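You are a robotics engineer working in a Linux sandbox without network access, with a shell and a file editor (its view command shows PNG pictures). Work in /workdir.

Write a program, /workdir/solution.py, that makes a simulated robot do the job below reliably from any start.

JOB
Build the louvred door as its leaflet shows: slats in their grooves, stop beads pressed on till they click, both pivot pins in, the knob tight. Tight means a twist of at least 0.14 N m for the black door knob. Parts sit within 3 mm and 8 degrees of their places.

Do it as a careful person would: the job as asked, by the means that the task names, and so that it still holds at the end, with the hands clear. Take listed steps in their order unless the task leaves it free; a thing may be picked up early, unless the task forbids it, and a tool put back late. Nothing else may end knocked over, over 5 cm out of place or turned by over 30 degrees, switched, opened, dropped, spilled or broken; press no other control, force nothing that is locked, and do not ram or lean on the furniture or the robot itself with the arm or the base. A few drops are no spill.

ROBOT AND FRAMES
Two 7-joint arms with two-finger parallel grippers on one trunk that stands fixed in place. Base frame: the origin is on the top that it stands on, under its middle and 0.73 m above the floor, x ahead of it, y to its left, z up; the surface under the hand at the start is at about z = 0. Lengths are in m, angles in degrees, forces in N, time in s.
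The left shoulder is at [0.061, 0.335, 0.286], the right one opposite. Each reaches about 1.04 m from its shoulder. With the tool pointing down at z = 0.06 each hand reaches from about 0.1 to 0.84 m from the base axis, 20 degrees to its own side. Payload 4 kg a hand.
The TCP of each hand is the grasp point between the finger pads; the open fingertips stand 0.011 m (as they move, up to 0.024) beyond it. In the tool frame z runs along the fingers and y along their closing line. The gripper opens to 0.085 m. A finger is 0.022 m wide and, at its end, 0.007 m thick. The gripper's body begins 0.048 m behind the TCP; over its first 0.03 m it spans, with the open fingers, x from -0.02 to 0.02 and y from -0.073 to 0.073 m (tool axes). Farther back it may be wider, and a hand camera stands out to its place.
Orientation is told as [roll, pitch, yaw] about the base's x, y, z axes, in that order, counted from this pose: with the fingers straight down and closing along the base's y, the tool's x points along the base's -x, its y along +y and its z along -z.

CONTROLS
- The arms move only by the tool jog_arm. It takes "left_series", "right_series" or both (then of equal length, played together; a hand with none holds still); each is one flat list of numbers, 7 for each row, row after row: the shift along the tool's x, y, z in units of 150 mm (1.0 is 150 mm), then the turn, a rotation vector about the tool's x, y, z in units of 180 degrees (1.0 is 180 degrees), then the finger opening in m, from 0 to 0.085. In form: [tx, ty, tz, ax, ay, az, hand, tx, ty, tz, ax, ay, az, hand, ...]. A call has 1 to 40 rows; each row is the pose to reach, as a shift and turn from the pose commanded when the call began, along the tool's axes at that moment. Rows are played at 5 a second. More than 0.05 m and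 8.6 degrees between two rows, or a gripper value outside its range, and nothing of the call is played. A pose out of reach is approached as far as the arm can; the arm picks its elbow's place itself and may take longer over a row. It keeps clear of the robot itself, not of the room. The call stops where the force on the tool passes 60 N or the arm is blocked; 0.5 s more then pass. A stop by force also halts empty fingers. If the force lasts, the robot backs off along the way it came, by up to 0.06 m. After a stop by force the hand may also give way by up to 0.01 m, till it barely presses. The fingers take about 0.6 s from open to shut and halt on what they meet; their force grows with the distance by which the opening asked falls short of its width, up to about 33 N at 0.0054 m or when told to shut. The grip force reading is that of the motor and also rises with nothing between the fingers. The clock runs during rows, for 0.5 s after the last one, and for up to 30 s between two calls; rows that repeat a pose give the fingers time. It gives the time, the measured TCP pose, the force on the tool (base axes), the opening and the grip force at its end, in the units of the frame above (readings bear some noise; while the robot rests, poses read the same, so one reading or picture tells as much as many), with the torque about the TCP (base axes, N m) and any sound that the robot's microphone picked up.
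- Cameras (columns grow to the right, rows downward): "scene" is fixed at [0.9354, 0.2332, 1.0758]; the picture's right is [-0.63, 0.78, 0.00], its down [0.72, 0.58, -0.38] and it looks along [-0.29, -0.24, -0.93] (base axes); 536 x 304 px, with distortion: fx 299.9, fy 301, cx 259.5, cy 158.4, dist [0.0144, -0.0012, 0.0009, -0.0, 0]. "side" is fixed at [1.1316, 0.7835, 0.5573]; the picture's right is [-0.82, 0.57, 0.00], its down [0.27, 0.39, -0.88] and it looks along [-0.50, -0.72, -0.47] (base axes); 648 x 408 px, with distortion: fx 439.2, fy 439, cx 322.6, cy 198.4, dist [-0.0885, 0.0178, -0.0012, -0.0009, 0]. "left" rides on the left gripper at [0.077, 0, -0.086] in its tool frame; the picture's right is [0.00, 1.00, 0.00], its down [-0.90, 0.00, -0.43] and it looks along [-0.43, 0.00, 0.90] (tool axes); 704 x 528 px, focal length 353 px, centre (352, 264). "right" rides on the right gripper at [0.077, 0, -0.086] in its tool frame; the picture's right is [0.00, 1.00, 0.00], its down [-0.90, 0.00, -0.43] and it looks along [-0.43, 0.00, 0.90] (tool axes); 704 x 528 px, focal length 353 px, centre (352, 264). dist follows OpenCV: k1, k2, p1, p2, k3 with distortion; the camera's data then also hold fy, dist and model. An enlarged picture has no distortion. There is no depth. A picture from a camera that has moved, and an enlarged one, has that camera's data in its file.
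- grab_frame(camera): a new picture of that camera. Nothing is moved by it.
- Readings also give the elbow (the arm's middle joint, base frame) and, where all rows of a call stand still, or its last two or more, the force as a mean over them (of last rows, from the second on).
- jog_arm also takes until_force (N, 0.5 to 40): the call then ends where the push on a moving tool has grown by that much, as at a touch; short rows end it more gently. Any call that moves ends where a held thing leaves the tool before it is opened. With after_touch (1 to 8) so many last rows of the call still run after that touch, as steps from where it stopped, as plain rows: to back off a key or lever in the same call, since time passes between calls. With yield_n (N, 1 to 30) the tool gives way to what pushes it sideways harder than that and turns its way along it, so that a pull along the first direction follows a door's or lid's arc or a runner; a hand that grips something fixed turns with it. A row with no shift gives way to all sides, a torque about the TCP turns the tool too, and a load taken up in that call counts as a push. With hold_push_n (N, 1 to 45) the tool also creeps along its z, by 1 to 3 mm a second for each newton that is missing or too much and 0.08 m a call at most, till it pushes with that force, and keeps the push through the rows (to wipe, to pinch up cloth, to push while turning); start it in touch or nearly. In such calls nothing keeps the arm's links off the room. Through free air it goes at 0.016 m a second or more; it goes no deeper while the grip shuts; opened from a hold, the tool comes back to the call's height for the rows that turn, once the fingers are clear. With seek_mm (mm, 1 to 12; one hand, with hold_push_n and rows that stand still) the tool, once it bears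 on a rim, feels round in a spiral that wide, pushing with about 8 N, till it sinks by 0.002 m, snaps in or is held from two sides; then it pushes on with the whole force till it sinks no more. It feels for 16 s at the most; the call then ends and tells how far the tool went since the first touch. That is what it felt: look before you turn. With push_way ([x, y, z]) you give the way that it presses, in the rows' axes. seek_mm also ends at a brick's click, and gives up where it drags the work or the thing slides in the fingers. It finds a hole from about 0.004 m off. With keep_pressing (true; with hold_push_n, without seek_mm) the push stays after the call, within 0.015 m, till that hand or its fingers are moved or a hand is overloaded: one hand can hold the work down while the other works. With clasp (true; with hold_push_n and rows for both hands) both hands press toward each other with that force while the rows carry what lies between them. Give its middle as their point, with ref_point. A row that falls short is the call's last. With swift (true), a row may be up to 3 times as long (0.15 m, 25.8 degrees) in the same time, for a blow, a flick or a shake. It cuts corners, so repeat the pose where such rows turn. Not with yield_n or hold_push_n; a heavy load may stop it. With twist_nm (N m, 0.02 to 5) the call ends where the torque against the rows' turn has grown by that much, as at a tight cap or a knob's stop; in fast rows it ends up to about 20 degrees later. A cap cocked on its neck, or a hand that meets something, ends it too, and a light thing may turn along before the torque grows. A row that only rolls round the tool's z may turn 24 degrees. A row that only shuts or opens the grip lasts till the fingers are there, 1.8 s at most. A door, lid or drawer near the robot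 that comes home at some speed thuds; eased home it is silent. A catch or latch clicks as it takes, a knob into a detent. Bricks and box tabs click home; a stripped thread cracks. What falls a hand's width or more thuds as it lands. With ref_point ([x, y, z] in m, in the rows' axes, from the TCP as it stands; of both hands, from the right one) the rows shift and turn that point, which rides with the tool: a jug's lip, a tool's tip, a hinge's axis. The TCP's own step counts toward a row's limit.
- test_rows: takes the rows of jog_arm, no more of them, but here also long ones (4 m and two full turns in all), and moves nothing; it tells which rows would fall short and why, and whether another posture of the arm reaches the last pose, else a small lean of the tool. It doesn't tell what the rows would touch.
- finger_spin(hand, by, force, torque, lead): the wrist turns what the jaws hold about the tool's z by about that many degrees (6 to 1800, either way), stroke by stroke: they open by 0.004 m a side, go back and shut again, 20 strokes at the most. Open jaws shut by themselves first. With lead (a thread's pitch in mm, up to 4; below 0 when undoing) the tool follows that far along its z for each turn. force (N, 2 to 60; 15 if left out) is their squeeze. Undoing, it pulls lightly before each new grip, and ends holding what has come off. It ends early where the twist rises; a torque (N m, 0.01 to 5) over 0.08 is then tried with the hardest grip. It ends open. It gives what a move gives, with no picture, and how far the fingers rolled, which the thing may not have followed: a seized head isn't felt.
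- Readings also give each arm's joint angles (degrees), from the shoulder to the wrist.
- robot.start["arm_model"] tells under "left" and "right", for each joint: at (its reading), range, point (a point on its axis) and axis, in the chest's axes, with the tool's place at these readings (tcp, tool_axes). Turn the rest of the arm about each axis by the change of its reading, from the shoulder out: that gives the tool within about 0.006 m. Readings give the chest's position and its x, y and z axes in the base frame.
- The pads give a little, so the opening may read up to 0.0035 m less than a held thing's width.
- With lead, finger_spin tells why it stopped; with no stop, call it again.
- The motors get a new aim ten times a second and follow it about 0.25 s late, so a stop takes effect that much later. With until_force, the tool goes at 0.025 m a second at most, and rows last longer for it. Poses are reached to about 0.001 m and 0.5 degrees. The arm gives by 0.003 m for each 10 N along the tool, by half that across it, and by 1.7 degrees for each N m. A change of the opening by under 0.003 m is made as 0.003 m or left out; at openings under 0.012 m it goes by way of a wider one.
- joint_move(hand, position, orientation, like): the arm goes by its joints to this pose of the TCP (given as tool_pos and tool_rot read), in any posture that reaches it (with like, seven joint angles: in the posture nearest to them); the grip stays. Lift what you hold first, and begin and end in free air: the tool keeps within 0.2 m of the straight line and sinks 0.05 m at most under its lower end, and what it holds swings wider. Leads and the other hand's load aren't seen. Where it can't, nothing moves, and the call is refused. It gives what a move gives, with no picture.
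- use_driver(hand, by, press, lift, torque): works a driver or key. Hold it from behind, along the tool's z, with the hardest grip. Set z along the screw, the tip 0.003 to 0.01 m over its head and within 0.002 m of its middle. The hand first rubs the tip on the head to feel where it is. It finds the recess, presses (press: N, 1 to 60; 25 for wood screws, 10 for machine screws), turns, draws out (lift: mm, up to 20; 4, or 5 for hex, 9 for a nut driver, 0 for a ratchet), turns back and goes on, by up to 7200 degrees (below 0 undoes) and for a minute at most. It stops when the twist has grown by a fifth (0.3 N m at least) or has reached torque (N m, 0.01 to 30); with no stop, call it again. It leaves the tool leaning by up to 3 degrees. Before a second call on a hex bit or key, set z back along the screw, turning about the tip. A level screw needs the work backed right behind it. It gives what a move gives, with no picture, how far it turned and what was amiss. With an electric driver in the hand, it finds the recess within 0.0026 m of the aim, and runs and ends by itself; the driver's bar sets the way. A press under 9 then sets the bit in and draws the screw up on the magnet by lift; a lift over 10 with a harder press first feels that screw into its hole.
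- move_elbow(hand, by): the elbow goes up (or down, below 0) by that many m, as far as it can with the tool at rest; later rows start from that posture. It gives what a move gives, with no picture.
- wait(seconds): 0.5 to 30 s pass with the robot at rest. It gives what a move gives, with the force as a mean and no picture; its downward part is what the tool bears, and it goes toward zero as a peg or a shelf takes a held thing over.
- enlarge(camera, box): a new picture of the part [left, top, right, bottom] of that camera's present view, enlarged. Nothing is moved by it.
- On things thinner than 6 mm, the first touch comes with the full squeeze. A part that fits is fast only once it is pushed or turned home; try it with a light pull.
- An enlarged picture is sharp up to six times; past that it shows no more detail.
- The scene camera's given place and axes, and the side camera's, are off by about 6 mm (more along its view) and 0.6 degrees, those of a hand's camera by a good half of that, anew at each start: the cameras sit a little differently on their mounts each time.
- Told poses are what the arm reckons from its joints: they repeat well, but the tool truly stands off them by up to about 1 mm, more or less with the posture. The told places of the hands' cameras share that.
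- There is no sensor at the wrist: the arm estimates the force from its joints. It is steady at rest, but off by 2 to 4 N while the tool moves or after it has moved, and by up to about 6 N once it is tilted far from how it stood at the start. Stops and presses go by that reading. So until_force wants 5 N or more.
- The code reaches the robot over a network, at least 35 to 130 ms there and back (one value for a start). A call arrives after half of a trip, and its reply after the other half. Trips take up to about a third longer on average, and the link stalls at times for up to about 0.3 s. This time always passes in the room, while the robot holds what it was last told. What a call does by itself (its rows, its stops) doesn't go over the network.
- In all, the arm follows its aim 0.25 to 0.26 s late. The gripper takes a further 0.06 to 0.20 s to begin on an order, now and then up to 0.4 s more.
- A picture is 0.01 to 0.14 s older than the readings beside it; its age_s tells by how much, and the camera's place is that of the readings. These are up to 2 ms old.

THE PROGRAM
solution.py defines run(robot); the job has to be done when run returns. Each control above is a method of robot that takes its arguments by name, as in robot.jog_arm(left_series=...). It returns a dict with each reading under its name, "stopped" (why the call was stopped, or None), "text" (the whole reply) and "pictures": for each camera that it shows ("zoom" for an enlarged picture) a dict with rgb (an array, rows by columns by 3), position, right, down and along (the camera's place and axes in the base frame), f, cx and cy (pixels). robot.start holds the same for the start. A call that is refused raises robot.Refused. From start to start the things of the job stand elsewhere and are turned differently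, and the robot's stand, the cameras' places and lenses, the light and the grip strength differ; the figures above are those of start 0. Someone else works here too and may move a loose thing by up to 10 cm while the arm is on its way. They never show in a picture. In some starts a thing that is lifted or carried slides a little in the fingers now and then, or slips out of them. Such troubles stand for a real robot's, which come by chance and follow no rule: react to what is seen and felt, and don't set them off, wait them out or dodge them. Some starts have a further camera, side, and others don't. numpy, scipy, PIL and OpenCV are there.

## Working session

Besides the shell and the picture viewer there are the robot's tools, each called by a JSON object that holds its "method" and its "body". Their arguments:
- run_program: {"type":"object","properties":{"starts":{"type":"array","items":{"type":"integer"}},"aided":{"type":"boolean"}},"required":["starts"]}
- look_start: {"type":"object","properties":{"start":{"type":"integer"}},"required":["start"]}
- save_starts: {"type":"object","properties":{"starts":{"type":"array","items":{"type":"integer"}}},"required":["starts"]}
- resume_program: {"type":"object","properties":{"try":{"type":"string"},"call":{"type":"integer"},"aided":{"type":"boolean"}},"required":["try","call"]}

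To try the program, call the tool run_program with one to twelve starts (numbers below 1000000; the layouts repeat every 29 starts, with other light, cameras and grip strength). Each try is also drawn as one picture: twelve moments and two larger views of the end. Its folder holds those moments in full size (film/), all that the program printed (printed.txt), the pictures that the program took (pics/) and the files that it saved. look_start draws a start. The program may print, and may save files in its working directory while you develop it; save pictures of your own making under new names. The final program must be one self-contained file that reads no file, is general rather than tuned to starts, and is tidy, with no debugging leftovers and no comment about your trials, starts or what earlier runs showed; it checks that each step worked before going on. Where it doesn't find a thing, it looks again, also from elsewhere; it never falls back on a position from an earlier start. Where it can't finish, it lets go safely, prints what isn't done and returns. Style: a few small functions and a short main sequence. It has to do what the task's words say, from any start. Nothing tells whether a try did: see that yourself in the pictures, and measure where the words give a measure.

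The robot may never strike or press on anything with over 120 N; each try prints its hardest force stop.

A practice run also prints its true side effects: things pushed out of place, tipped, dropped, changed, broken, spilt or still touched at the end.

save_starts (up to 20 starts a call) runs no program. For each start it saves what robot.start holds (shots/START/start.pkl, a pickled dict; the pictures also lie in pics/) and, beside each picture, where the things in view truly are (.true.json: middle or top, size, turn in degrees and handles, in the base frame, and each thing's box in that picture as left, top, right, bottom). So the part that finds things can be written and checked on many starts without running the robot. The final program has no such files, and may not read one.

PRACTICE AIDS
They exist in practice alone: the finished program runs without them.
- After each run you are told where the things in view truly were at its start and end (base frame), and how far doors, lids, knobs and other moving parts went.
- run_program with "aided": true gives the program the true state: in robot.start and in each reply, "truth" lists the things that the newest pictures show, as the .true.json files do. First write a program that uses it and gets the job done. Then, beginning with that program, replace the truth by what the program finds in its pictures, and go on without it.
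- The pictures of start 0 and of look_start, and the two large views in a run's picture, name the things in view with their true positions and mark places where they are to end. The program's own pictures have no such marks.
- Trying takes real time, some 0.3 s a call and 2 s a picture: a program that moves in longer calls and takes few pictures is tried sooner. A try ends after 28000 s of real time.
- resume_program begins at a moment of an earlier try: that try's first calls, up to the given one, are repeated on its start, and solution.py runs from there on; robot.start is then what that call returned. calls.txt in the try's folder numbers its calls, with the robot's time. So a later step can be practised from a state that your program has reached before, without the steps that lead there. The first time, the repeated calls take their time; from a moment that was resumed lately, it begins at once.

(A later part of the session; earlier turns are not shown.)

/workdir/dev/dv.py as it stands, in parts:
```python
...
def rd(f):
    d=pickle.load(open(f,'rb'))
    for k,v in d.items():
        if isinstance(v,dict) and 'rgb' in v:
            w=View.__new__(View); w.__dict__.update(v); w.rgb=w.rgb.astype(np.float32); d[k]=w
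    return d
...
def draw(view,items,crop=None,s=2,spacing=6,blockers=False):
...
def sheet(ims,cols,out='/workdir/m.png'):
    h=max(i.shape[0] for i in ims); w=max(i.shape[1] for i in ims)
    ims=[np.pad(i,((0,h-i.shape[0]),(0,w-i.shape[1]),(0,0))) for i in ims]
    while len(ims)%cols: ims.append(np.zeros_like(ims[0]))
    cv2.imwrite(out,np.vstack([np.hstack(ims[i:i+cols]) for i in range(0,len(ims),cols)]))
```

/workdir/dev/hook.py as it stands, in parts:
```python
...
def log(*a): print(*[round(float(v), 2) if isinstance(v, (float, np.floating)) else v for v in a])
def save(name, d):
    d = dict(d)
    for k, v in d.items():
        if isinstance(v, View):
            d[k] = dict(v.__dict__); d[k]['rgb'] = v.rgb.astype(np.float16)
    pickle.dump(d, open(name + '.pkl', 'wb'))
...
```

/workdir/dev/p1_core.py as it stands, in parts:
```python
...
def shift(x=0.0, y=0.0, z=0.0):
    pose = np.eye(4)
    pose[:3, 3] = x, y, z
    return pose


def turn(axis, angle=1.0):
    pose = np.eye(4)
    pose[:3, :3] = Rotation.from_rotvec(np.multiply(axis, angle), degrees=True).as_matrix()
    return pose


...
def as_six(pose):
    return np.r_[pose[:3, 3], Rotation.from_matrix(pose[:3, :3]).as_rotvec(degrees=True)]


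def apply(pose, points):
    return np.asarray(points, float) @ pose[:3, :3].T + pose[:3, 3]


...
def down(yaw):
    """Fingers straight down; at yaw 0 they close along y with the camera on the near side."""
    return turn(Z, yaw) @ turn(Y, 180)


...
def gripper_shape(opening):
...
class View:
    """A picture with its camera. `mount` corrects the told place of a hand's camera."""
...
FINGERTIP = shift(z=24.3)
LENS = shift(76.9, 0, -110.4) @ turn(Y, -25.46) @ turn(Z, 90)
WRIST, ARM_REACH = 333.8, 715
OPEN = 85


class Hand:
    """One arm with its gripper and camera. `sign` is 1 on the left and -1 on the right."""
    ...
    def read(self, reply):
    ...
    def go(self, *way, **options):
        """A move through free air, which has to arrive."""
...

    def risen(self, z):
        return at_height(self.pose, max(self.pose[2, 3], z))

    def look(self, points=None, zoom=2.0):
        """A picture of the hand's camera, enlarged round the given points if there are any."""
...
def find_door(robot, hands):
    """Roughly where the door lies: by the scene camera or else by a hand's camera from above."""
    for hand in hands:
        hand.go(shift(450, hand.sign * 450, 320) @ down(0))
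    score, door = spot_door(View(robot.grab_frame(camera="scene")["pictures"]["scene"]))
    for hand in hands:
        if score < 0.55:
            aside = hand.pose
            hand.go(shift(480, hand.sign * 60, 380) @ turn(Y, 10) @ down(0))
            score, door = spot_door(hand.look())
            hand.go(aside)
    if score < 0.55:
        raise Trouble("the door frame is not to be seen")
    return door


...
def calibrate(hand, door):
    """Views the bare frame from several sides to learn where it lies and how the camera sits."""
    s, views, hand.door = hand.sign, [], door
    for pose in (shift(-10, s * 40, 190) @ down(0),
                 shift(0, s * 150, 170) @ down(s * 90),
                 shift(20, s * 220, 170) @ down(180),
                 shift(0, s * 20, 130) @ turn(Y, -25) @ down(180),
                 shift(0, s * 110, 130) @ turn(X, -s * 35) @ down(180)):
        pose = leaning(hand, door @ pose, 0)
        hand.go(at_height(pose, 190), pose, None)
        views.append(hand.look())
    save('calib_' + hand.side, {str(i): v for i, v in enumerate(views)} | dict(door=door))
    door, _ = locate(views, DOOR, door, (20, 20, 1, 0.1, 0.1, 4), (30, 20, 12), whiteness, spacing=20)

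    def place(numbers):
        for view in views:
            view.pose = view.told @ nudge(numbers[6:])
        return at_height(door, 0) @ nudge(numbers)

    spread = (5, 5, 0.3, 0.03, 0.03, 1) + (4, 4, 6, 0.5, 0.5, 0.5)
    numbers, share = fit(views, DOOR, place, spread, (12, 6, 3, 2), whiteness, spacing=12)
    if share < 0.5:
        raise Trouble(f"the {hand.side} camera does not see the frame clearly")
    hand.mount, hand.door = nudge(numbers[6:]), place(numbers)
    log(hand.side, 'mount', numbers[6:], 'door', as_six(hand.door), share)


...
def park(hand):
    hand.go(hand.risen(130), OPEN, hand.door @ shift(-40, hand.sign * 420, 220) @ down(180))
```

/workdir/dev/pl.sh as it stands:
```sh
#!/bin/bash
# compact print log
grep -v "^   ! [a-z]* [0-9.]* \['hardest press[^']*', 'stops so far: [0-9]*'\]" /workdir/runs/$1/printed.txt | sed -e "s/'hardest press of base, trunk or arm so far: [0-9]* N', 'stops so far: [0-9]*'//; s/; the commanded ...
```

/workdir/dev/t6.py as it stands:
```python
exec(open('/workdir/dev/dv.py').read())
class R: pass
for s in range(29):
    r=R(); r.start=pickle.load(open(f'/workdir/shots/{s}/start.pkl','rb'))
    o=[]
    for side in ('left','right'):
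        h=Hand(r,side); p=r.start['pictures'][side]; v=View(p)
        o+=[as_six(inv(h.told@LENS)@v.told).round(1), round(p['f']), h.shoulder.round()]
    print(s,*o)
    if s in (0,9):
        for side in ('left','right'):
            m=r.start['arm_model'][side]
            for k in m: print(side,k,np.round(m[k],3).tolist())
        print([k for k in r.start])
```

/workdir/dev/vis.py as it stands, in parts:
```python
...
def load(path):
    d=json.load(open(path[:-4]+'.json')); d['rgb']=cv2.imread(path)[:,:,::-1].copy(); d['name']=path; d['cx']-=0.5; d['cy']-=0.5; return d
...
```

View /workdir/m.png

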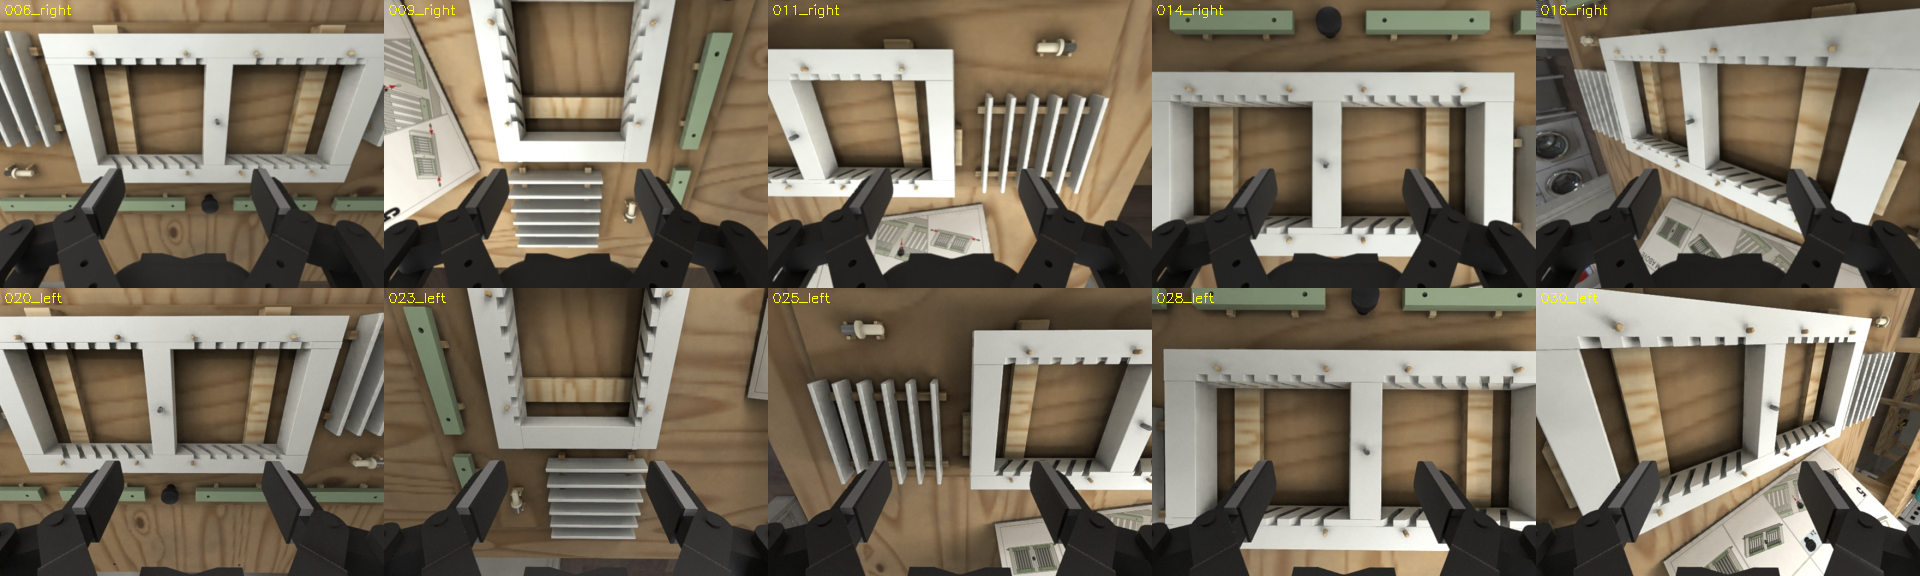

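View /workdir/runs/011_start9/film.png

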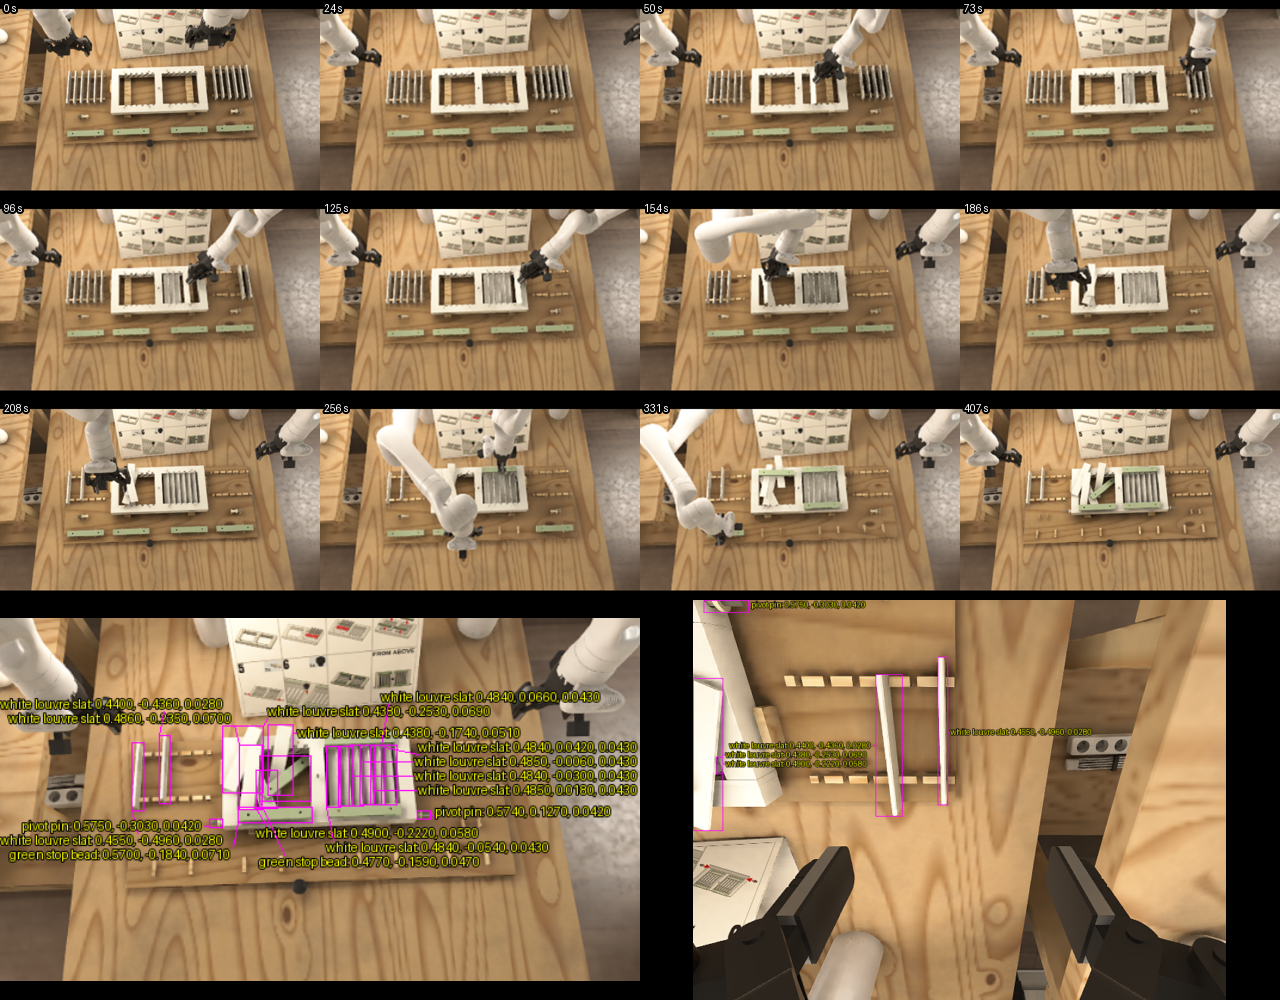

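```bash
cd /workdir; sed -i 's/for k in m: print(side,k,np.round(m\[k\],3).tolist())/for k in m: print(side,k,m[k])/; s/if s in (0,9)/if s in (9,)/; s/round(p\[.f.\]), h.shoulder.round()/round(p["f"]), p["rgb"].shape[:2], p.get("dist"), np.round(r.start[side+"_joint angles"]).astype(int)/' dev/t6.py; python dev/t6.py; grep -c . runs/011_start9/calls.txt; cat runs/011_start4/pics/006_right.json
```

```text
0 [ 0.3  0.5  0.3 -0.   0.1 -0.1] 353 (528, 704) None [  7  20 -31  80  10  82 143] [-0.3  0.1 -0.1 -0.   0.  -0. ] 353 (528, 704) None [-34  20 -74  85  19  89 140]
1 [-0.6 -0.4 -0.2 -0.1  0.  -0. ] 353 (528, 704) None [ -1  24 -44  85  17  78 136] [ 0.6  0.  -0.1 -0.1  0.1  0. ] 353 (528, 704) None [-41  33 -68  84  31  83 152]
2 [ 0.5 -1.1 -0.3  0.   0.1  0.1] 353 (528, 704) None [ 12  24 -29  83  12  76 139] [0.6 0.9 0.1 0.1 0.1 0.1] 353 (528, 704) None [-31  22 -74  82  21  91 138]
3 [-1.1 -0.6  0.1 -0.1  0.1 -0.1] 353 (528, 704) None [  5  21 -32  88  12  74 142] [ 0.9 -0.2 -0.3 -0.1  0.1 -0.1] 353 (528, 704) None [118 -32  72 103  30  88 130]
4 [ 1.   0.6  0.5 -0.1 -0.  -0. ] 353 (528, 704) None [  8   4 -25  94   2  82 147] [-0.8 -0.   5.4 -0.   0.1  0. ] 353 (528, 704) None [ 15  10 -26  86   4  85 139]
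5 [-1.1 -0.6 -0.1 -0.1 -0.1  0. ] 353 (528, 704) None [ 30  25 -10  61   4  95 142] [ 0.9 -0.2 -0.5 -0.1 -0.1  0. ] 353 (528, 704) None [124 -30  74  91  29  96 131]
6 [-0.8  0.9  0.7 -0.  -0.1  0.2] 353 (528, 704) None [ 17  10 -24  88   4  82 139] [-0.  -0.7 -0.4 -0.  -0.   0.2] 353 (528, 704) None [117 -39  77  96  38  93 138]
7 [-0.5  1.   0.6  0.  -0.  -0.1] 353 (528, 704) None [-44  28 -91  92  28  88 132] [-0.2 -0.2 -0.2  0.1  0.  -0.1] 353 (528, 704) None [-17  15 -49  86  11  84 147]
8 [0.6 0.  0.  0.  0.1 0. ] 353 (528, 704) None [ -5  21 -45  84  15  81 140] [ 0.   0.9 -0.1  0.   0.   0. ] 353 (528, 704) None [-43  32 -82  85  32  90 142]
9 [ 1.1 -0.2  0.4  0.   0.1 -0.1] 353 (528, 704) None [ 22  24 -20  67   8  90 140] [-0.7  0.4 -0.1 -0.   0.1 -0.1] 353 (528, 704) None [113 -44  80 100  43  90 142]
left at [21.67, 24.01, -20.2, 66.78, 8.09, 90.53, 139.8]
left range [[-175.0, 175.0], [-126.0, 126.0], [-175.0, 175.0], [2.0, 145.0], [-175.0, 175.0], [-117.0, 117.0], [-175.0, 175.0]]
left point [[0.06, 0.33, -0.1283], [0.062, 0.335, 0.0], [0.1439, 0.3093, 0.1922], [0.2194, 0.2729, 0.3853], [0.3745, 0.1336, 0.3881], [0.4554, 0.0652, 0.3891], [0.4553, 0.0651, 0.2216]]
left axis [[0.0, 0.0, -1.0], [0.3692, 0.9293, 0.0], [0.3781, -0.1502, 0.9135], [0.6397, 0.7557, -0.1405], [0.7641, -0.6451, 0.0092], [0.6451, 0.7641, 0.0003], [0.0002, 0.0002, -1.0]]
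left slides [False, False, False, False, False, False, False]
left tcp [0.4553, 0.0651, 0.0796]
left tool_axes [[-1.0, -0.0005, -0.0002], [-0.0005, 1.0, 0.0002], [0.0002, 0.0002, -1.0]]
right at [113.06, -43.48, 79.56, 100.4, 42.61, 89.48, 142.27]
right range [[-175.0, 175.0], [-126.0, 126.0], [-175.0, 175.0], [2.0, 145.0], [-175.0, 175.0], [-117.0, 117.0], [-175.0, 175.0]]
right point [[0.06, -0.33, -0.1283], [0.0649, -0.3279, 0.0], [0.1275, -0.4586, 0.1527], [0.1814, -0.5881, 0.3096], [0.3433, -0.4568, 0.3122], [0.427, -0.3918, 0.3113], [0.427, -0.3916, 0.1439]]
right axis [[0.0, 0.0, 1.0], [-0.9201, -0.3917, 0.0], [-0.2695, 0.6332, -0.7256], [-0.4462, 0.5856, 0.6768], [-0.7907, -0.6121, 0.0084], [-0.6122, 0.7907, -0.0004], [-0.0008, -0.0002, 1.0]]
right slides [False, False, False, False, False, False, False]
right tcp [0.4271, -0.3916, 0.0018]
right tool_axes [[-1.0, -0.0004, -0.0008], [-0.0004, 1.0, 0.0002], [0.0008, 0.0002, -1.0]]
['stopped', 'text', 'time', 'left_tool_pos', 'left_tool_rot', 'left_force', 'left_torque', 'left_width', 'left_finger_force', 'left_joint angles', 'left_elbow', 'right_tool_pos', 'right_tool_rot', 'right_force', 'right_torque', 'right_width', 'right_finger_force', 'right_joint angles', 'right_elbow', 'chest position', 'chest axes', 'pictures', 'arm_model']
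10 [-0.8  0.6  0.4 -0.   0.   0. ] 353 (528, 704) None [ 21  24 -21  68   8  90 140] [ 0.  -0.5 -0.3 -0.   0.1  0. ] 353 (528, 704) None [108 -33  62 101  29  95 132]
11 [-0.5  0.7  0.6 -0.1  0.1 -0.1] 353 (528, 704) None [ -3  19 -38  91  12  74 143] [ 0.  -0.6 -0.6 -0.1  0.  -0. ] 353 (528, 704) None [  0  20 -37  88  12  77 142]
12 [-0.8  0.5  0.6 -0.1  0.  -0.1] 353 (528, 704) None [ 12   7 -27  86   3  87 142] [ 0.4 -0.7 -0.2 -0.1  0.  -0.1] 353 (528, 704) None [-40  32 -78  88  32  86 142]
13 [0.9 0.5 0.2 0.1 0.1 0. ] 353 (528, 704) None [ 24  11 -16  86   3  84 139] [-0.5  0.5 -0.2  0.1  0.  -0. ] 353 (528, 704) None [-45  35 -86  89  35  88 139]
14 [ 1.   0.4  0.4 -0.1 -0.1 -0. ] 353 (528, 704) None [  4  15 -28  80   7  86 148] [-0.3  0.5  0.2 -0.1 -0.1  0. ] 353 (528, 704) None [-39  26 -86  87  26  91 134]
15 [-0.3  0.4  0.6  0.   0.  -0. ] 353 (528, 704) None [ 12  19 -23  80   8  83 145] [-0.1 -0.6 -0.2 -0.   0.  -0. ] 353 (528, 704) None [-34  21 -73  90  20  84 140]
16 [ 0.6  1.1  0.7 -0.1  0.  -0. ] 353 (528, 704) None [ 10   6 -26  88   2  87 144] [-0.6  0.1  0.  -0.   0.  -0. ] 353 (528, 704) None [-23  13 -52  89  10  83 151]
17 [0.7 0.2 0.6 0.1 0.  0.1] 353 (528, 704) None [ 17  10 -24  89   4  82 139] [-0.4  0.7  1.2  0.  -0.   0.1] 353 (528, 704) None [  43   22   68   95  -21   77 -152]
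18 [ 0.9 -0.7 -0.2  0.1 -0.1  0.1] 353 (528, 704) None [ 17  12 -26  84   5  86 136] [-0.3  0.7  0.3  0.1  0.   0.1] 353 (528, 704) None [-28  29 -64  84  26  83 144]
19 [ 0.8  0.4  0.3  0.  -0.1  0.1] 353 (528, 704) None [ 35  13  -7  78   2  89 138] [-0.5  0.3  0.  -0.  -0.   0.1] 353 (528, 704) None [123 -28  77  96  28  91 133]
20 [-0.3 -1.1 -0.1 -0.1 -0.  -0.1] 353 (528, 704) None [ 13  24 -28  82  12  77 138] [ 0.6  0.3  0.1 -0.1 -0.   0. ] 353 (528, 704) None [-38  33 -78  86  32  87 141]
21 [-0.7 -0.4  0.  -0.1  0.   0.1] 353 (528, 704) None [ 18  36 -24  54  14  93 142] [ 1.  -0.2 -0.1 -0.   0.1  0. ] 353 (528, 704) None [  26   30   61   81  -26   84 -146]
22 [-1.3 -0.3  0.1  0.  -0.  -0.1] 353 (528, 704) None [ -4  18 -40  85  11  82 144] [ 0.8 -0.1 -0.3  0.  -0.1 -0. ] 353 (528, 704) None [-26  32 -63  86  28  80 142]
23 [ 0.6 -0.  -0.1 -0.  -0.   0. ] 353 (528, 704) None [-16  24 -40  88  16  74 153] [ 0.1  0.1  0.3 -0.   0.   0. ] 353 (528, 704) None [  1  22 -38  89  14  74 139]
24 [-0.6  0.2  0.4  0.  -0.  -0. ] 353 (528, 704) None [ 22  22 -17  65   6  93 142] [-0.1 -0.5 -0.3  0.1 -0.1 -0.1] 353 (528, 704) None [-28  30 -62  88  27  77 143]
25 [-0.6 -0.6 -0.2 -0.  -0.  -0. ] 353 (528, 704) None [ 11   7 -26  86   3  88 143] [ 0.4  0.2 -0.4 -0.  -0.  -0. ] 353 (528, 704) None [-39  28 -73  84  27  87 147]
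26 [-0.7 -0.6 -0.3 -0.   0.1  0.1] 353 (528, 704) None [ -9  18 -46  83  12  84 144] [ 1.   0.5 -0.3 -0.   0.   0.1] 353 (528, 704) None [-30  16 -64  84  14  88 146]
27 [-0.1 -0.5 -0.3  0.   0.   0. ] 353 (528, 704) None [ 18  10 -22  86   4  84 139] [0.2 0.4 0.2 0.  0.  0. ] 353 (528, 704) None [-25  32 -62  86  28  79 141]
28 [-0.9 -1.  -0.5 -0.   0.   0.1] 353 (528, 704) None [ 10  20 -27  82   9  80 143] [ 1.   0.4 -0.3 -0.   0.1  0. ] 353 (528, 704) None [-43  32 -83  82  32  93 143]
273
{"position": [0.4535, 0.0719, 0.2962], "right": [0.0012, 1.0, 0.0009], "down": [0.9029, -0.0015, 0.4298], "along": [0.4298, 0.0002, -0.9029], "f": 353.2, "cx": 352.0, "cy": 264.0, "age_s": 0.092}
```

```bash
cd /workdir; cat > dev/t7.py <<'E'
exec(open('/workdir/dev/dv.py').read())
class R: pass
ims=[]
for s,side in ((4,'right'),(4,'left'),(17,'right'),(0,'right')):
    r=R(); r.start=pickle.load(open(f'/workdir/shots/{s}/start.pkl','rb'))
    h=Hand(r,side); v=View(r.start['pictures'][side]); m=r.start['arm_model'][side]
    print(s,side,np.subtract(m['tcp'],m['point'][6]), r.start[side+'_tool_pos'], r.start[side+'_width'], as_six(inv(h.told)@v.told)[:3])
    v.rgb=255*(v.rgb/255)**0.6
    v.blockers=[apply(h.pose,p) for p in gripper_shape(85)]
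    ims.append(draw(v,[],s=1.2,blockers=True))
sheet(ims,2)
d=rd('/workdir/runs/011_start4/grip_right1.pkl'); print(as_six(inv(d['pose'])@d['view'].told), as_six(LENS))
E
python dev/t7.py
```

```text
4 right [ 0.   -0.   -0.14] [0.3603, -0.1085, 0.3638] 0.0852 [  74.6    -0.78 -105.5 ]
4 left [ 0.   -0.   -0.14] [0.3426, 0.1553, 0.3534] 0.0852 [  76.1     0.97 -110.2 ]
17 right [ 0.    0.   -0.14] [0.4611, -0.3611, 0.2908] 0.0851 [  75.75   -0.38 -109.63]
0 right [ 0.    0.   -0.14] [0.4088, -0.2116, 0.3696] 0.0851 [  76.85   -0.33 -110.53]
[  76.93   -0.03 -110.38  -19.98  -19.98   88.34] [  76.9     0.   -110.4   -19.97  -19.97   88.38]
```

View /workdir/m.png

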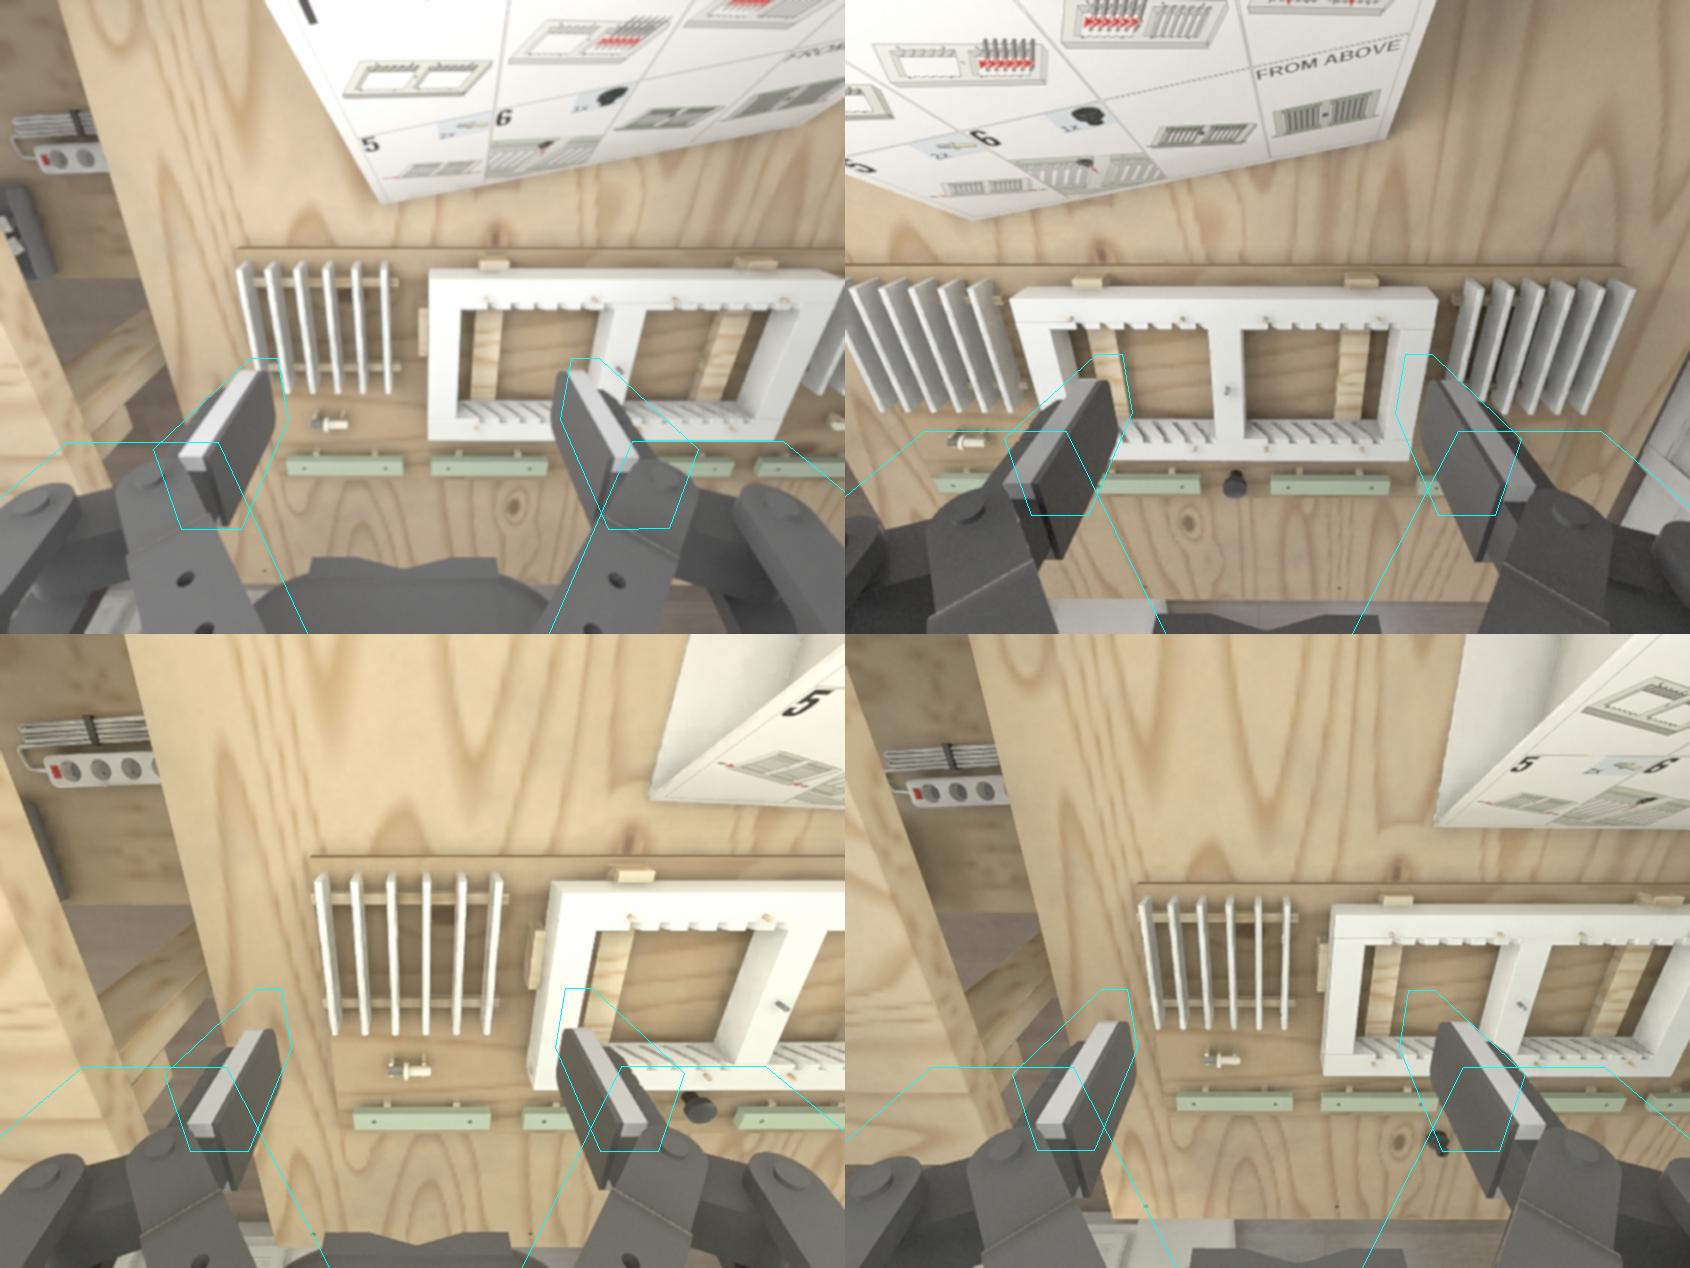

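```bash
cd /workdir
python - <<'E'
s=open('dev/p1_core.py').read()
s=s.replace('''    def risen(self, z):''','''    def unwind(self, pose):
        """Goes to a pose with the hand turned outward and the elbow up, well inside the joints' ranges."""
        tcp = pose @ inv(FINGERTIP)
        angles = Rotation.from_matrix((pose @ inv(down(0)))[:3, :3]).as_euler("xyz", degrees=True)
        self.read(self.robot.joint_move(hand=self.side, position=(tcp[:3, 3] / 1000).tolist(),
                                        orientation=angles.tolist(), like=POSTURE))

    def risen(self, z):''')
s=s.replace('OPEN = 85\n','OPEN = 85\nPOSTURE = [-30, 25, -25, 85, 10, 75, 5]\n')
s=s.replace('''        hand.go(shift(450, hand.sign * 450, 320) @ down(0))''','''        hand.unwind(shift(480, hand.sign * 450, 330) @ down(180))''')
s=s.replace("@ turn(Y, 10) @ down(0))","@ turn(Y, -25) @ down(180))")
s=s.replace('''    for pose in (shift(-10, s * 40, 190) @ down(0),
                 shift(0, s * 150, 170) @ down(s * 90),
                 shift(20, s * 220, 170) @ down(180),
                 shift(0, s * 20, 130) @ turn(Y, -25) @ down(180),
''','''    for pose in (shift(20, s * 220, 170) @ down(180),
                 shift(0, s * 150, 170) @ down(s * 90),
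                 shift(0, s * 20, 130) @ turn(Y, -30) @ down(180),
                 shift(0, s * 40, 170) @ down(s * 270),
''')
s=s.replace('''        views.append(hand.look())
    save(''','''        views.append(hand.look())
        log('lens', 'tool axes', as_six(inv(hand.told) @ views[-1].told @ inv(LENS)), 'base', hand.bias, hand.reply[hand.side + '_joint angles'])
    save(''')
open('dev/p1_core.py','w').write(s)
E
cat > dev/run_f.py <<'E'


def run(robot):
    left, right = hands = Hand(robot, "left"), Hand(robot, "right")
    left.fitted = right.fitted = []
    door = find_door(robot, hands)
    for h in hands: log(h.reply[h.side + '_joint angles'], h.reply[h.side + '_elbow'], h.reply['time'])
    for hand in (right, left):
        calibrate(hand, door)
        park(hand)
        log(hand.reply[hand.side + '_joint angles'], hand.reply[hand.side + '_elbow'])
E
cat dev/p[1-9]_*.py dev/hook.py dev/run_f.py > solution.py; python -c "import solution"
```

```text
(no output)
```

{"method": "run_program", "body": {"starts": [4,9,17]}}

```text
start 4: the program ran to its end; ended at 59 s after 25 calls; force stops 0; side effects: none; picture: runs/012_start4/film.png
truly, at the start (base frame, m): white louvre slat middle [0.505, -0.146, 0.028], turned 180.0 degrees; white louvre slat middle [0.505, -0.176, 0.028], turned 180.0 degrees; white louvre slat middle [0.505, -0.206, 0.028], turned 180.0 degrees; white louvre slat middle [0.505, -0.236, 0.028], turned 180.0 degrees; white louvre slat middle [0.505, -0.266, 0.028], turned 180.0 degrees; white louvre slat middle [0.505, -0.296, 0.028], turned 180.0 degrees; white louvre slat middle [0.505, 0.366, 0.028], turned 180.0 degrees; white louvre slat middle [0.505, 0.396, 0.028], turned 180.0 degrees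; white louvre slat middle [0.505, 0.426, 0.028], turned 180.0 degrees; white louvre slat middle [0.505, 0.456, 0.028], turned 180.0 degrees; white louvre slat middle [0.505, 0.486, 0.028], turned 180.0 degrees; white louvre slat middle [0.505, 0.516, 0.028], turned 180.0 degrees; pivot pin middle [0.641, -0.224, 0.029], turned 0.0 degrees; pivot pin middle [0.641, 0.444, 0.029], turned 180.0 degrees; green stop bead middle [0.715, -0.21, 0.025], turned 90.0 degrees; green stop bead middle [0.715, -0.015, 0.025], turned 90.0 degrees
truly, at the end (base frame, m): white louvre slat middle [0.505, -0.146, 0.028], turned 180.0 degrees; white louvre slat middle [0.505, -0.176, 0.028], turned 180.0 degrees; white louvre slat middle [0.505, -0.206, 0.028], turned 180.0 degrees; white louvre slat middle [0.505, -0.236, 0.028], turned 180.0 degrees; white louvre slat middle [0.505, -0.266, 0.028], turned 180.0 degrees; white louvre slat middle [0.505, -0.296, 0.028], turned 180.0 degrees; white louvre slat middle [0.505, 0.366, 0.028], turned 180.0 degrees; white louvre slat middle [0.505, 0.396, 0.028], turned 180.0 degrees; white louvre slat middle [0.505, 0.426, 0.028], turned 180.0 degrees; white louvre slat middle [0.505, 0.456, 0.028], turned 180.0 degrees; white louvre slat middle [0.505, 0.486, 0.028], turned 180.0 degrees; white louvre slat middle [0.505, 0.516, 0.028], turned 180.0 degrees; pivot pin middle [0.641, -0.224, 0.029], turned 0.0 degrees; pivot pin middle [0.641, 0.444, 0.029], turned 180.0 degrees; green stop bead middle [0.715, -0.21, 0.025], turned 90.0 degrees; green stop bead middle [0.715, -0.015, 0.025], turned 90.0 degrees
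[-25.7, 17.6, -13.6, 77.2, 4.0, 85.5, 12.5] [0.171, 0.3902, 0.687] 7.6
[-25.8, 17.9, -14.1, 76.8, 4.3, 85.9, 12.1] [0.173, -0.391, 0.6871] 14.8
lens tool axes [-2.4   0.76  4.7   0.03  0.02 -0.04] base [-2.41 -0.77 -4.7 ] [14.2, 38.6, -17.7, 74.3, 11.8, 69.0, -32.5]
lens tool axes [-3.23 -0.17  5.15 -0.02  0.04  0.02] base [-0.16 -3.23 -5.15] [12.4, 44.7, -38.8, 69.3, 27.3, 74.7, 39.9]
lens tool axes [-2.56  0.75  4.83  0.05 -0.03  0.03] base [ 0.19 -0.72 -5.46] [53.3, 39.9, -0.3, 85.9, 37.3, 41.3, -79.2]
lens tool axes [-1.85  0.19  4.64 -0.05 -0.02  0.02] base [-0.18  1.83 -4.65] [42.2, 48.7, 5.3, 51.2, -3.8, 80.3, -127.9]
lens tool axes [-2.33  0.37  4.12 -0.02  0.02  0.03] base [-2.34  2.07 -3.58] [-8.2, 45.8, -41.3, 91.8, -7.2, 37.6, -15.1]
right mount [  3.33   4.26 -15.14   0.07  -0.16  -0.3 ] door [534.3  108.38   1.31  -0.07  -0.17   0.16] 0.88
[-17.9, 22.9, -28.3, 91.8, 11.4, 67.9, -12.8] [0.212, -0.385, 0.6739]
lens tool axes [ 0.52 -0.92  0.08 -0.04 -0.06 -0.03] base [ 0.53  0.92 -0.08] [-9.1, 32.3, -14.0, 85.1, 8.2, 63.8, -6.3]
lens tool axes [-0.74 -0.52  0.   -0.04 -0.02 -0.06] base [0.52 0.75 0.  ] [-14.6, 34.4, -37.1, 88.3, 22.4, 64.7, 62.5]
lens tool axes [ 0.31 -0.89  0.36  0.04 -0.09 -0.02] base [ 0.45  0.9  -0.16] [47.7, 25.4, 20.3, 117.7, 28.0, 14.0, -56.9]
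lens tool axes [ 1.01  0.68  0.23 -0.03  0.    0.02] base [ 0.68  1.01 -0.24] [35.0, 33.6, 24.3, 83.9, -14.7, 65.7, -98.2]
lens tool axes [ 0.59 -0.7  -0.46  0.01 -0.02 -0.02] base [ 0.59  0.84 -0.02] [-23.6, 39.7, -21.6, 95.5, -26.5, 53.9, 23.3]
left mount [ 0.16  1.87  4.16 -0.27 -0.41 -0.06] door [536.36 110.26  -0.22  -0.04   0.02  -0.09] 0.93
[-27.8, 26.5, -4.5, 84.1, 2.1, 69.7, 22.8] [0.2231, 0.422, 0.6631]

start 9: the program ran to its end; ended at 56 s after 25 calls; force stops 0; side effects: none; picture: runs/012_start9/film.png
truly, at the start (base frame, m): white louvre slat middle [0.455, -0.346, 0.028], turned -180.0 degrees; white louvre slat middle [0.455, -0.376, 0.028], turned -180.0 degrees; white louvre slat middle [0.455, -0.406, 0.028], turned -180.0 degrees; white louvre slat middle [0.455, -0.436, 0.028], turned -180.0 degrees; white louvre slat middle [0.455, -0.466, 0.028], turned -180.0 degrees; white louvre slat middle [0.455, -0.496, 0.028], turned -180.0 degrees; white louvre slat middle [0.455, 0.166, 0.028], turned -180.0 degrees; white louvre slat middle [0.455, 0.196, 0.028], turned -180.0 degrees; white louvre slat middle [0.455, 0.226, 0.028], turned -180.0 degrees; white louvre slat middle [0.455, 0.256, 0.028], turned -180.0 degrees; white louvre slat middle [0.455, 0.286, 0.028], turned -180.0 degrees; white louvre slat middle [0.455, 0.316, 0.028], turned -180.0 degrees; pivot pin middle [0.591, -0.424, 0.029], turned 0.0 degrees; pivot pin middle [0.591, 0.244, 0.029], turned 180.0 degrees; green stop bead middle [0.665, -0.41, 0.025], turned 90.0 degrees; green stop bead middle [0.665, -0.215, 0.025], turned 90.0 degrees
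truly, at the end (base frame, m): white louvre slat middle [0.455, -0.346, 0.028], turned -180.0 degrees; white louvre slat middle [0.455, -0.376, 0.028], turned -180.0 degrees; white louvre slat middle [0.455, -0.406, 0.028], turned -180.0 degrees; white louvre slat middle [0.455, -0.436, 0.028], turned -180.0 degrees; white louvre slat middle [0.455, -0.466, 0.028], turned -180.0 degrees; white louvre slat middle [0.455, -0.496, 0.028], turned -180.0 degrees; white louvre slat middle [0.455, 0.166, 0.028], turned -180.0 degrees; white louvre slat middle [0.455, 0.196, 0.028], turned -180.0 degrees; white louvre slat middle [0.455, 0.226, 0.028], turned -180.0 degrees; white louvre slat middle [0.455, 0.256, 0.028], turned -180.0 degrees; white louvre slat middle [0.455, 0.286, 0.028], turned -180.0 degrees; white louvre slat middle [0.455, 0.316, 0.028], turned -180.0 degrees; pivot pin middle [0.591, -0.424, 0.029], turned 0.0 degrees; pivot pin middle [0.591, 0.244, 0.029], turned 180.0 degrees; green stop bead middle [0.665, -0.41, 0.025], turned 90.0 degrees; green stop bead middle [0.665, -0.215, 0.025], turned 90.0 degrees
[-25.9, 17.8, -14.1, 77.1, 4.3, 85.6, 12.1] [0.1719, 0.3901, 0.687] 7.2
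[-25.6, 17.7, -13.5, 77.2, 4.1, 85.5, 12.5] [0.1719, -0.3899, 0.6869] 14.4
lens tool axes [ 0.17  0.54 -0.26  0.04 -0.09 -0.16] base [ 0.17 -0.54  0.26] [-8.1, 25.7, -15.6, 96.5, 7.8, 59.0, -10.0]
lens tool axes [-0.8   0.58 -0.66  0.01  0.   -0.08] base [ 0.58 -0.8   0.67] [-14.3, 28.7, -39.0, 98.2, 20.6, 60.4, 58.4]
lens tool axes [ 0.38  0.66 -0.13  0.06 -0.13 -0.08] base [ 0.27 -0.66  0.3 ] [59.2, 22.7, 24.0, 123.4, 37.5, 14.8, -73.6]
lens tool axes [ 0.5  -0.41 -0.13 -0.03 -0.03 -0.08] base [ 0.41 -0.5   0.14] [41.6, 28.3, 23.6, 92.9, -12.1, 61.3, -104.9]
lens tool axes [ 0.12  0.11 -0.65  0.07 -0.13 -0.07] base [ 0.12 -0.46  0.46] [-30.1, 36.7, -32.5, 106.8, -23.3, 45.4, 19.9]
right mount [ 3.45 -0.22  4.17 -0.2   0.22  0.07] door [485.24 -90.61   0.94   0.03   0.05   0.05] 0.96
[-36.2, 20.3, -14.8, 94.2, 5.3, 66.2, 20.5] [0.1731, -0.4201, 0.6811]
lens tool axes [-0.34 -1.26 -0.17  0.04 -0.1  -0.12] base [-0.34  1.26  0.17] [11.1, 31.2, -20.2, 88.0, 11.4, 62.9, -33.9]
lens tool axes [-1.31  0.23  0.32 -0.04 -0.03 -0.11] base [-0.24  1.31 -0.32] [7.7, 38.4, -42.7, 84.1, 27.2, 68.1, 35.3]
lens tool axes [-0.28 -1.26 -0.2   0.06 -0.08 -0.13] base [-0.33  1.26  0.03] [61.0, 34.7, 6.0, 97.6, 36.9, 36.3, -84.2]
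lens tool axes [ 1.07 -0.16  0.15  0.09  0.01 -0.14] base [-0.16  1.07 -0.15] [47.9, 40.0, 11.5, 70.0, -7.4, 70.6, -126.8]
lens tool axes [-0.16 -0.97 -0.52  0.    0.03 -0.12] base [-0.16  1.09 -0.13] [-11.5, 40.5, -41.5, 104.3, -14.0, 31.1, -8.3]
left mount [ 2.59 -1.58  3.73 -0.25  0.03  0.07] door [485.11 -88.7   -0.17   0.04   0.01   0.07] 0.95
[-21.2, 16.5, -26.8, 101.3, 8.0, 64.3, -8.3] [0.1658, 0.3778, 0.69]

start 17: the program ran to its end; ended at 60 s after 26 calls; force stops 0; side effects: none; picture: runs/012_start17/film.png
truly, at the start (base frame, m): white louvre slat middle [0.555, -0.296, 0.028], turned -180.0 degrees; white louvre slat middle [0.555, -0.326, 0.028], turned -180.0 degrees; white louvre slat middle [0.555, -0.356, 0.028], turned -180.0 degrees; white louvre slat middle [0.555, -0.386, 0.028], turned -180.0 degrees; white louvre slat middle [0.555, -0.416, 0.028], turned -180.0 degrees; white louvre slat middle [0.555, -0.446, 0.028], turned -180.0 degrees; white louvre slat middle [0.555, 0.216, 0.028], turned -180.0 degrees; white louvre slat middle [0.555, 0.246, 0.028], turned -180.0 degrees; white louvre slat middle [0.555, 0.276, 0.028], turned -180.0 degrees; white louvre slat middle [0.555, 0.306, 0.028], turned -180.0 degrees; white louvre slat middle [0.555, 0.336, 0.028], turned -180.0 degrees; white louvre slat middle [0.555, 0.366, 0.028], turned -180.0 degrees; pivot pin middle [0.691, -0.374, 0.029], turned 0.0 degrees; pivot pin middle [0.691, 0.294, 0.029], turned 180.0 degrees; green stop bead middle [0.765, -0.36, 0.025], turned 90.0 degrees; green stop bead middle [0.765, -0.165, 0.025], turned 90.0 degrees
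truly, at the end (base frame, m): white louvre slat middle [0.555, -0.296, 0.028], turned -180.0 degrees; white louvre slat middle [0.555, -0.326, 0.028], turned -180.0 degrees; white louvre slat middle [0.555, -0.356, 0.028], turned -180.0 degrees; white louvre slat middle [0.555, -0.386, 0.028], turned -180.0 degrees; white louvre slat middle [0.555, -0.416, 0.028], turned -180.0 degrees; white louvre slat middle [0.555, -0.446, 0.028], turned -180.0 degrees; white louvre slat middle [0.555, 0.216, 0.028], turned -180.0 degrees; white louvre slat middle [0.555, 0.246, 0.028], turned -180.0 degrees; white louvre slat middle [0.555, 0.276, 0.028], turned -180.0 degrees; white louvre slat middle [0.555, 0.306, 0.028], turned -180.0 degrees; white louvre slat middle [0.555, 0.336, 0.028], turned -180.0 degrees; white louvre slat middle [0.555, 0.366, 0.028], turned -180.0 degrees; pivot pin middle [0.691, -0.374, 0.029], turned 0.0 degrees; pivot pin middle [0.691, 0.294, 0.029], turned 180.0 degrees; green stop bead middle [0.765, -0.36, 0.025], turned 90.0 degrees; green stop bead middle [0.765, -0.165, 0.025], turned 90.0 degrees
[-24.8, 17.7, -12.2, 76.9, 3.4, 85.8, 13.2] [0.1731, 0.3881, 0.6869] 7.2
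[-25.9, 17.7, -14.3, 77.2, 4.5, 85.5, 12.0] [0.171, -0.3901, 0.687] 16.1
lens tool axes [-0.61  0.83  0.75  0.03 -0.08  0.09] base [-0.61 -0.83 -0.75] [-0.9, 38.3, -14.6, 74.1, 9.5, 68.8, -14.2]
lens tool axes [-0.92 -0.09  0.96  0.07  0.07  0.06] base [-0.08 -0.92 -0.95] [-4.4, 41.7, -36.9, 74.9, 25.0, 71.4, 56.7]
lens tool axes [-0.27  0.15  0.81  0.06 -0.08  0.09] base [ 0.18 -0.15 -0.84] [48.8, 32.5, 17.2, 103.4, 21.9, 21.9, -55.2]
lens tool axes [-0.31 -0.26  0.92 -0.07 -0.11  0.04] base [ 0.25  0.31 -0.92] [37.3, 42.9, 24.1, 66.3, -16.6, 74.3, -104.3]
lens tool axes [-0.   -0.19  0.58  0.06 -0.08  0.09] base [-0.    0.49 -0.37] [-10.1, 42.4, -14.5, 87.3, -31.4, 55.1, 18.3]
right mount [ 0.55 -2.59 -9.26  0.06  0.21  0.01] door [585.05 -40.24   0.39   0.01  -0.17  -0.09] 0.96
[-13.8, 28.7, 2.8, 79.9, -1.9, 71.3, 16.7] [0.2551, -0.3838, 0.6551]
lens tool axes [-0.34 -0.96  0.4   0.02 -0.07  0.03] base [-0.34  0.96 -0.4 ] [7.6, 40.5, -15.0, 70.1, 10.1, 70.6, -22.4]
lens tool axes [-1.3  -0.19  0.46 -0.05 -0.08  0.11] base [ 0.19  1.3  -0.46] [5.4, 44.9, -36.2, 68.4, 25.8, 74.4, 49.7]
lens tool axes [-0.4  -1.13  0.3  -0.02 -0.06  0.05] base [-0.19  1.13 -0.46] [47.0, 37.4, 4.0, 92.1, 34.3, 33.0, -70.4]
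lens tool axes [ 0.64 -0.01  0.53  0.03  0.02  0.08] base [-0.01  0.64 -0.53] [35.6, 47.4, 8.0, 54.9, -6.0, 78.0, -118.8]
lens tool axes [-0.6  -0.91 -0.26  0.05 -0.11  0.03] base [-0.6   0.9  -0.31] [-12.3, 47.2, -35.2, 85.8, -12.7, 45.6, -3.3]
left mount [-0.91  0.92 -9.58 -0.14  0.1  -0.2 ] door [584.93 -38.61   0.73   0.05  -0.21  -0.29] 0.88
[-19.0, 28.9, -20.5, 81.8, 10.2, 71.0, -2.1] [0.248, 0.4009, 0.6549]
```

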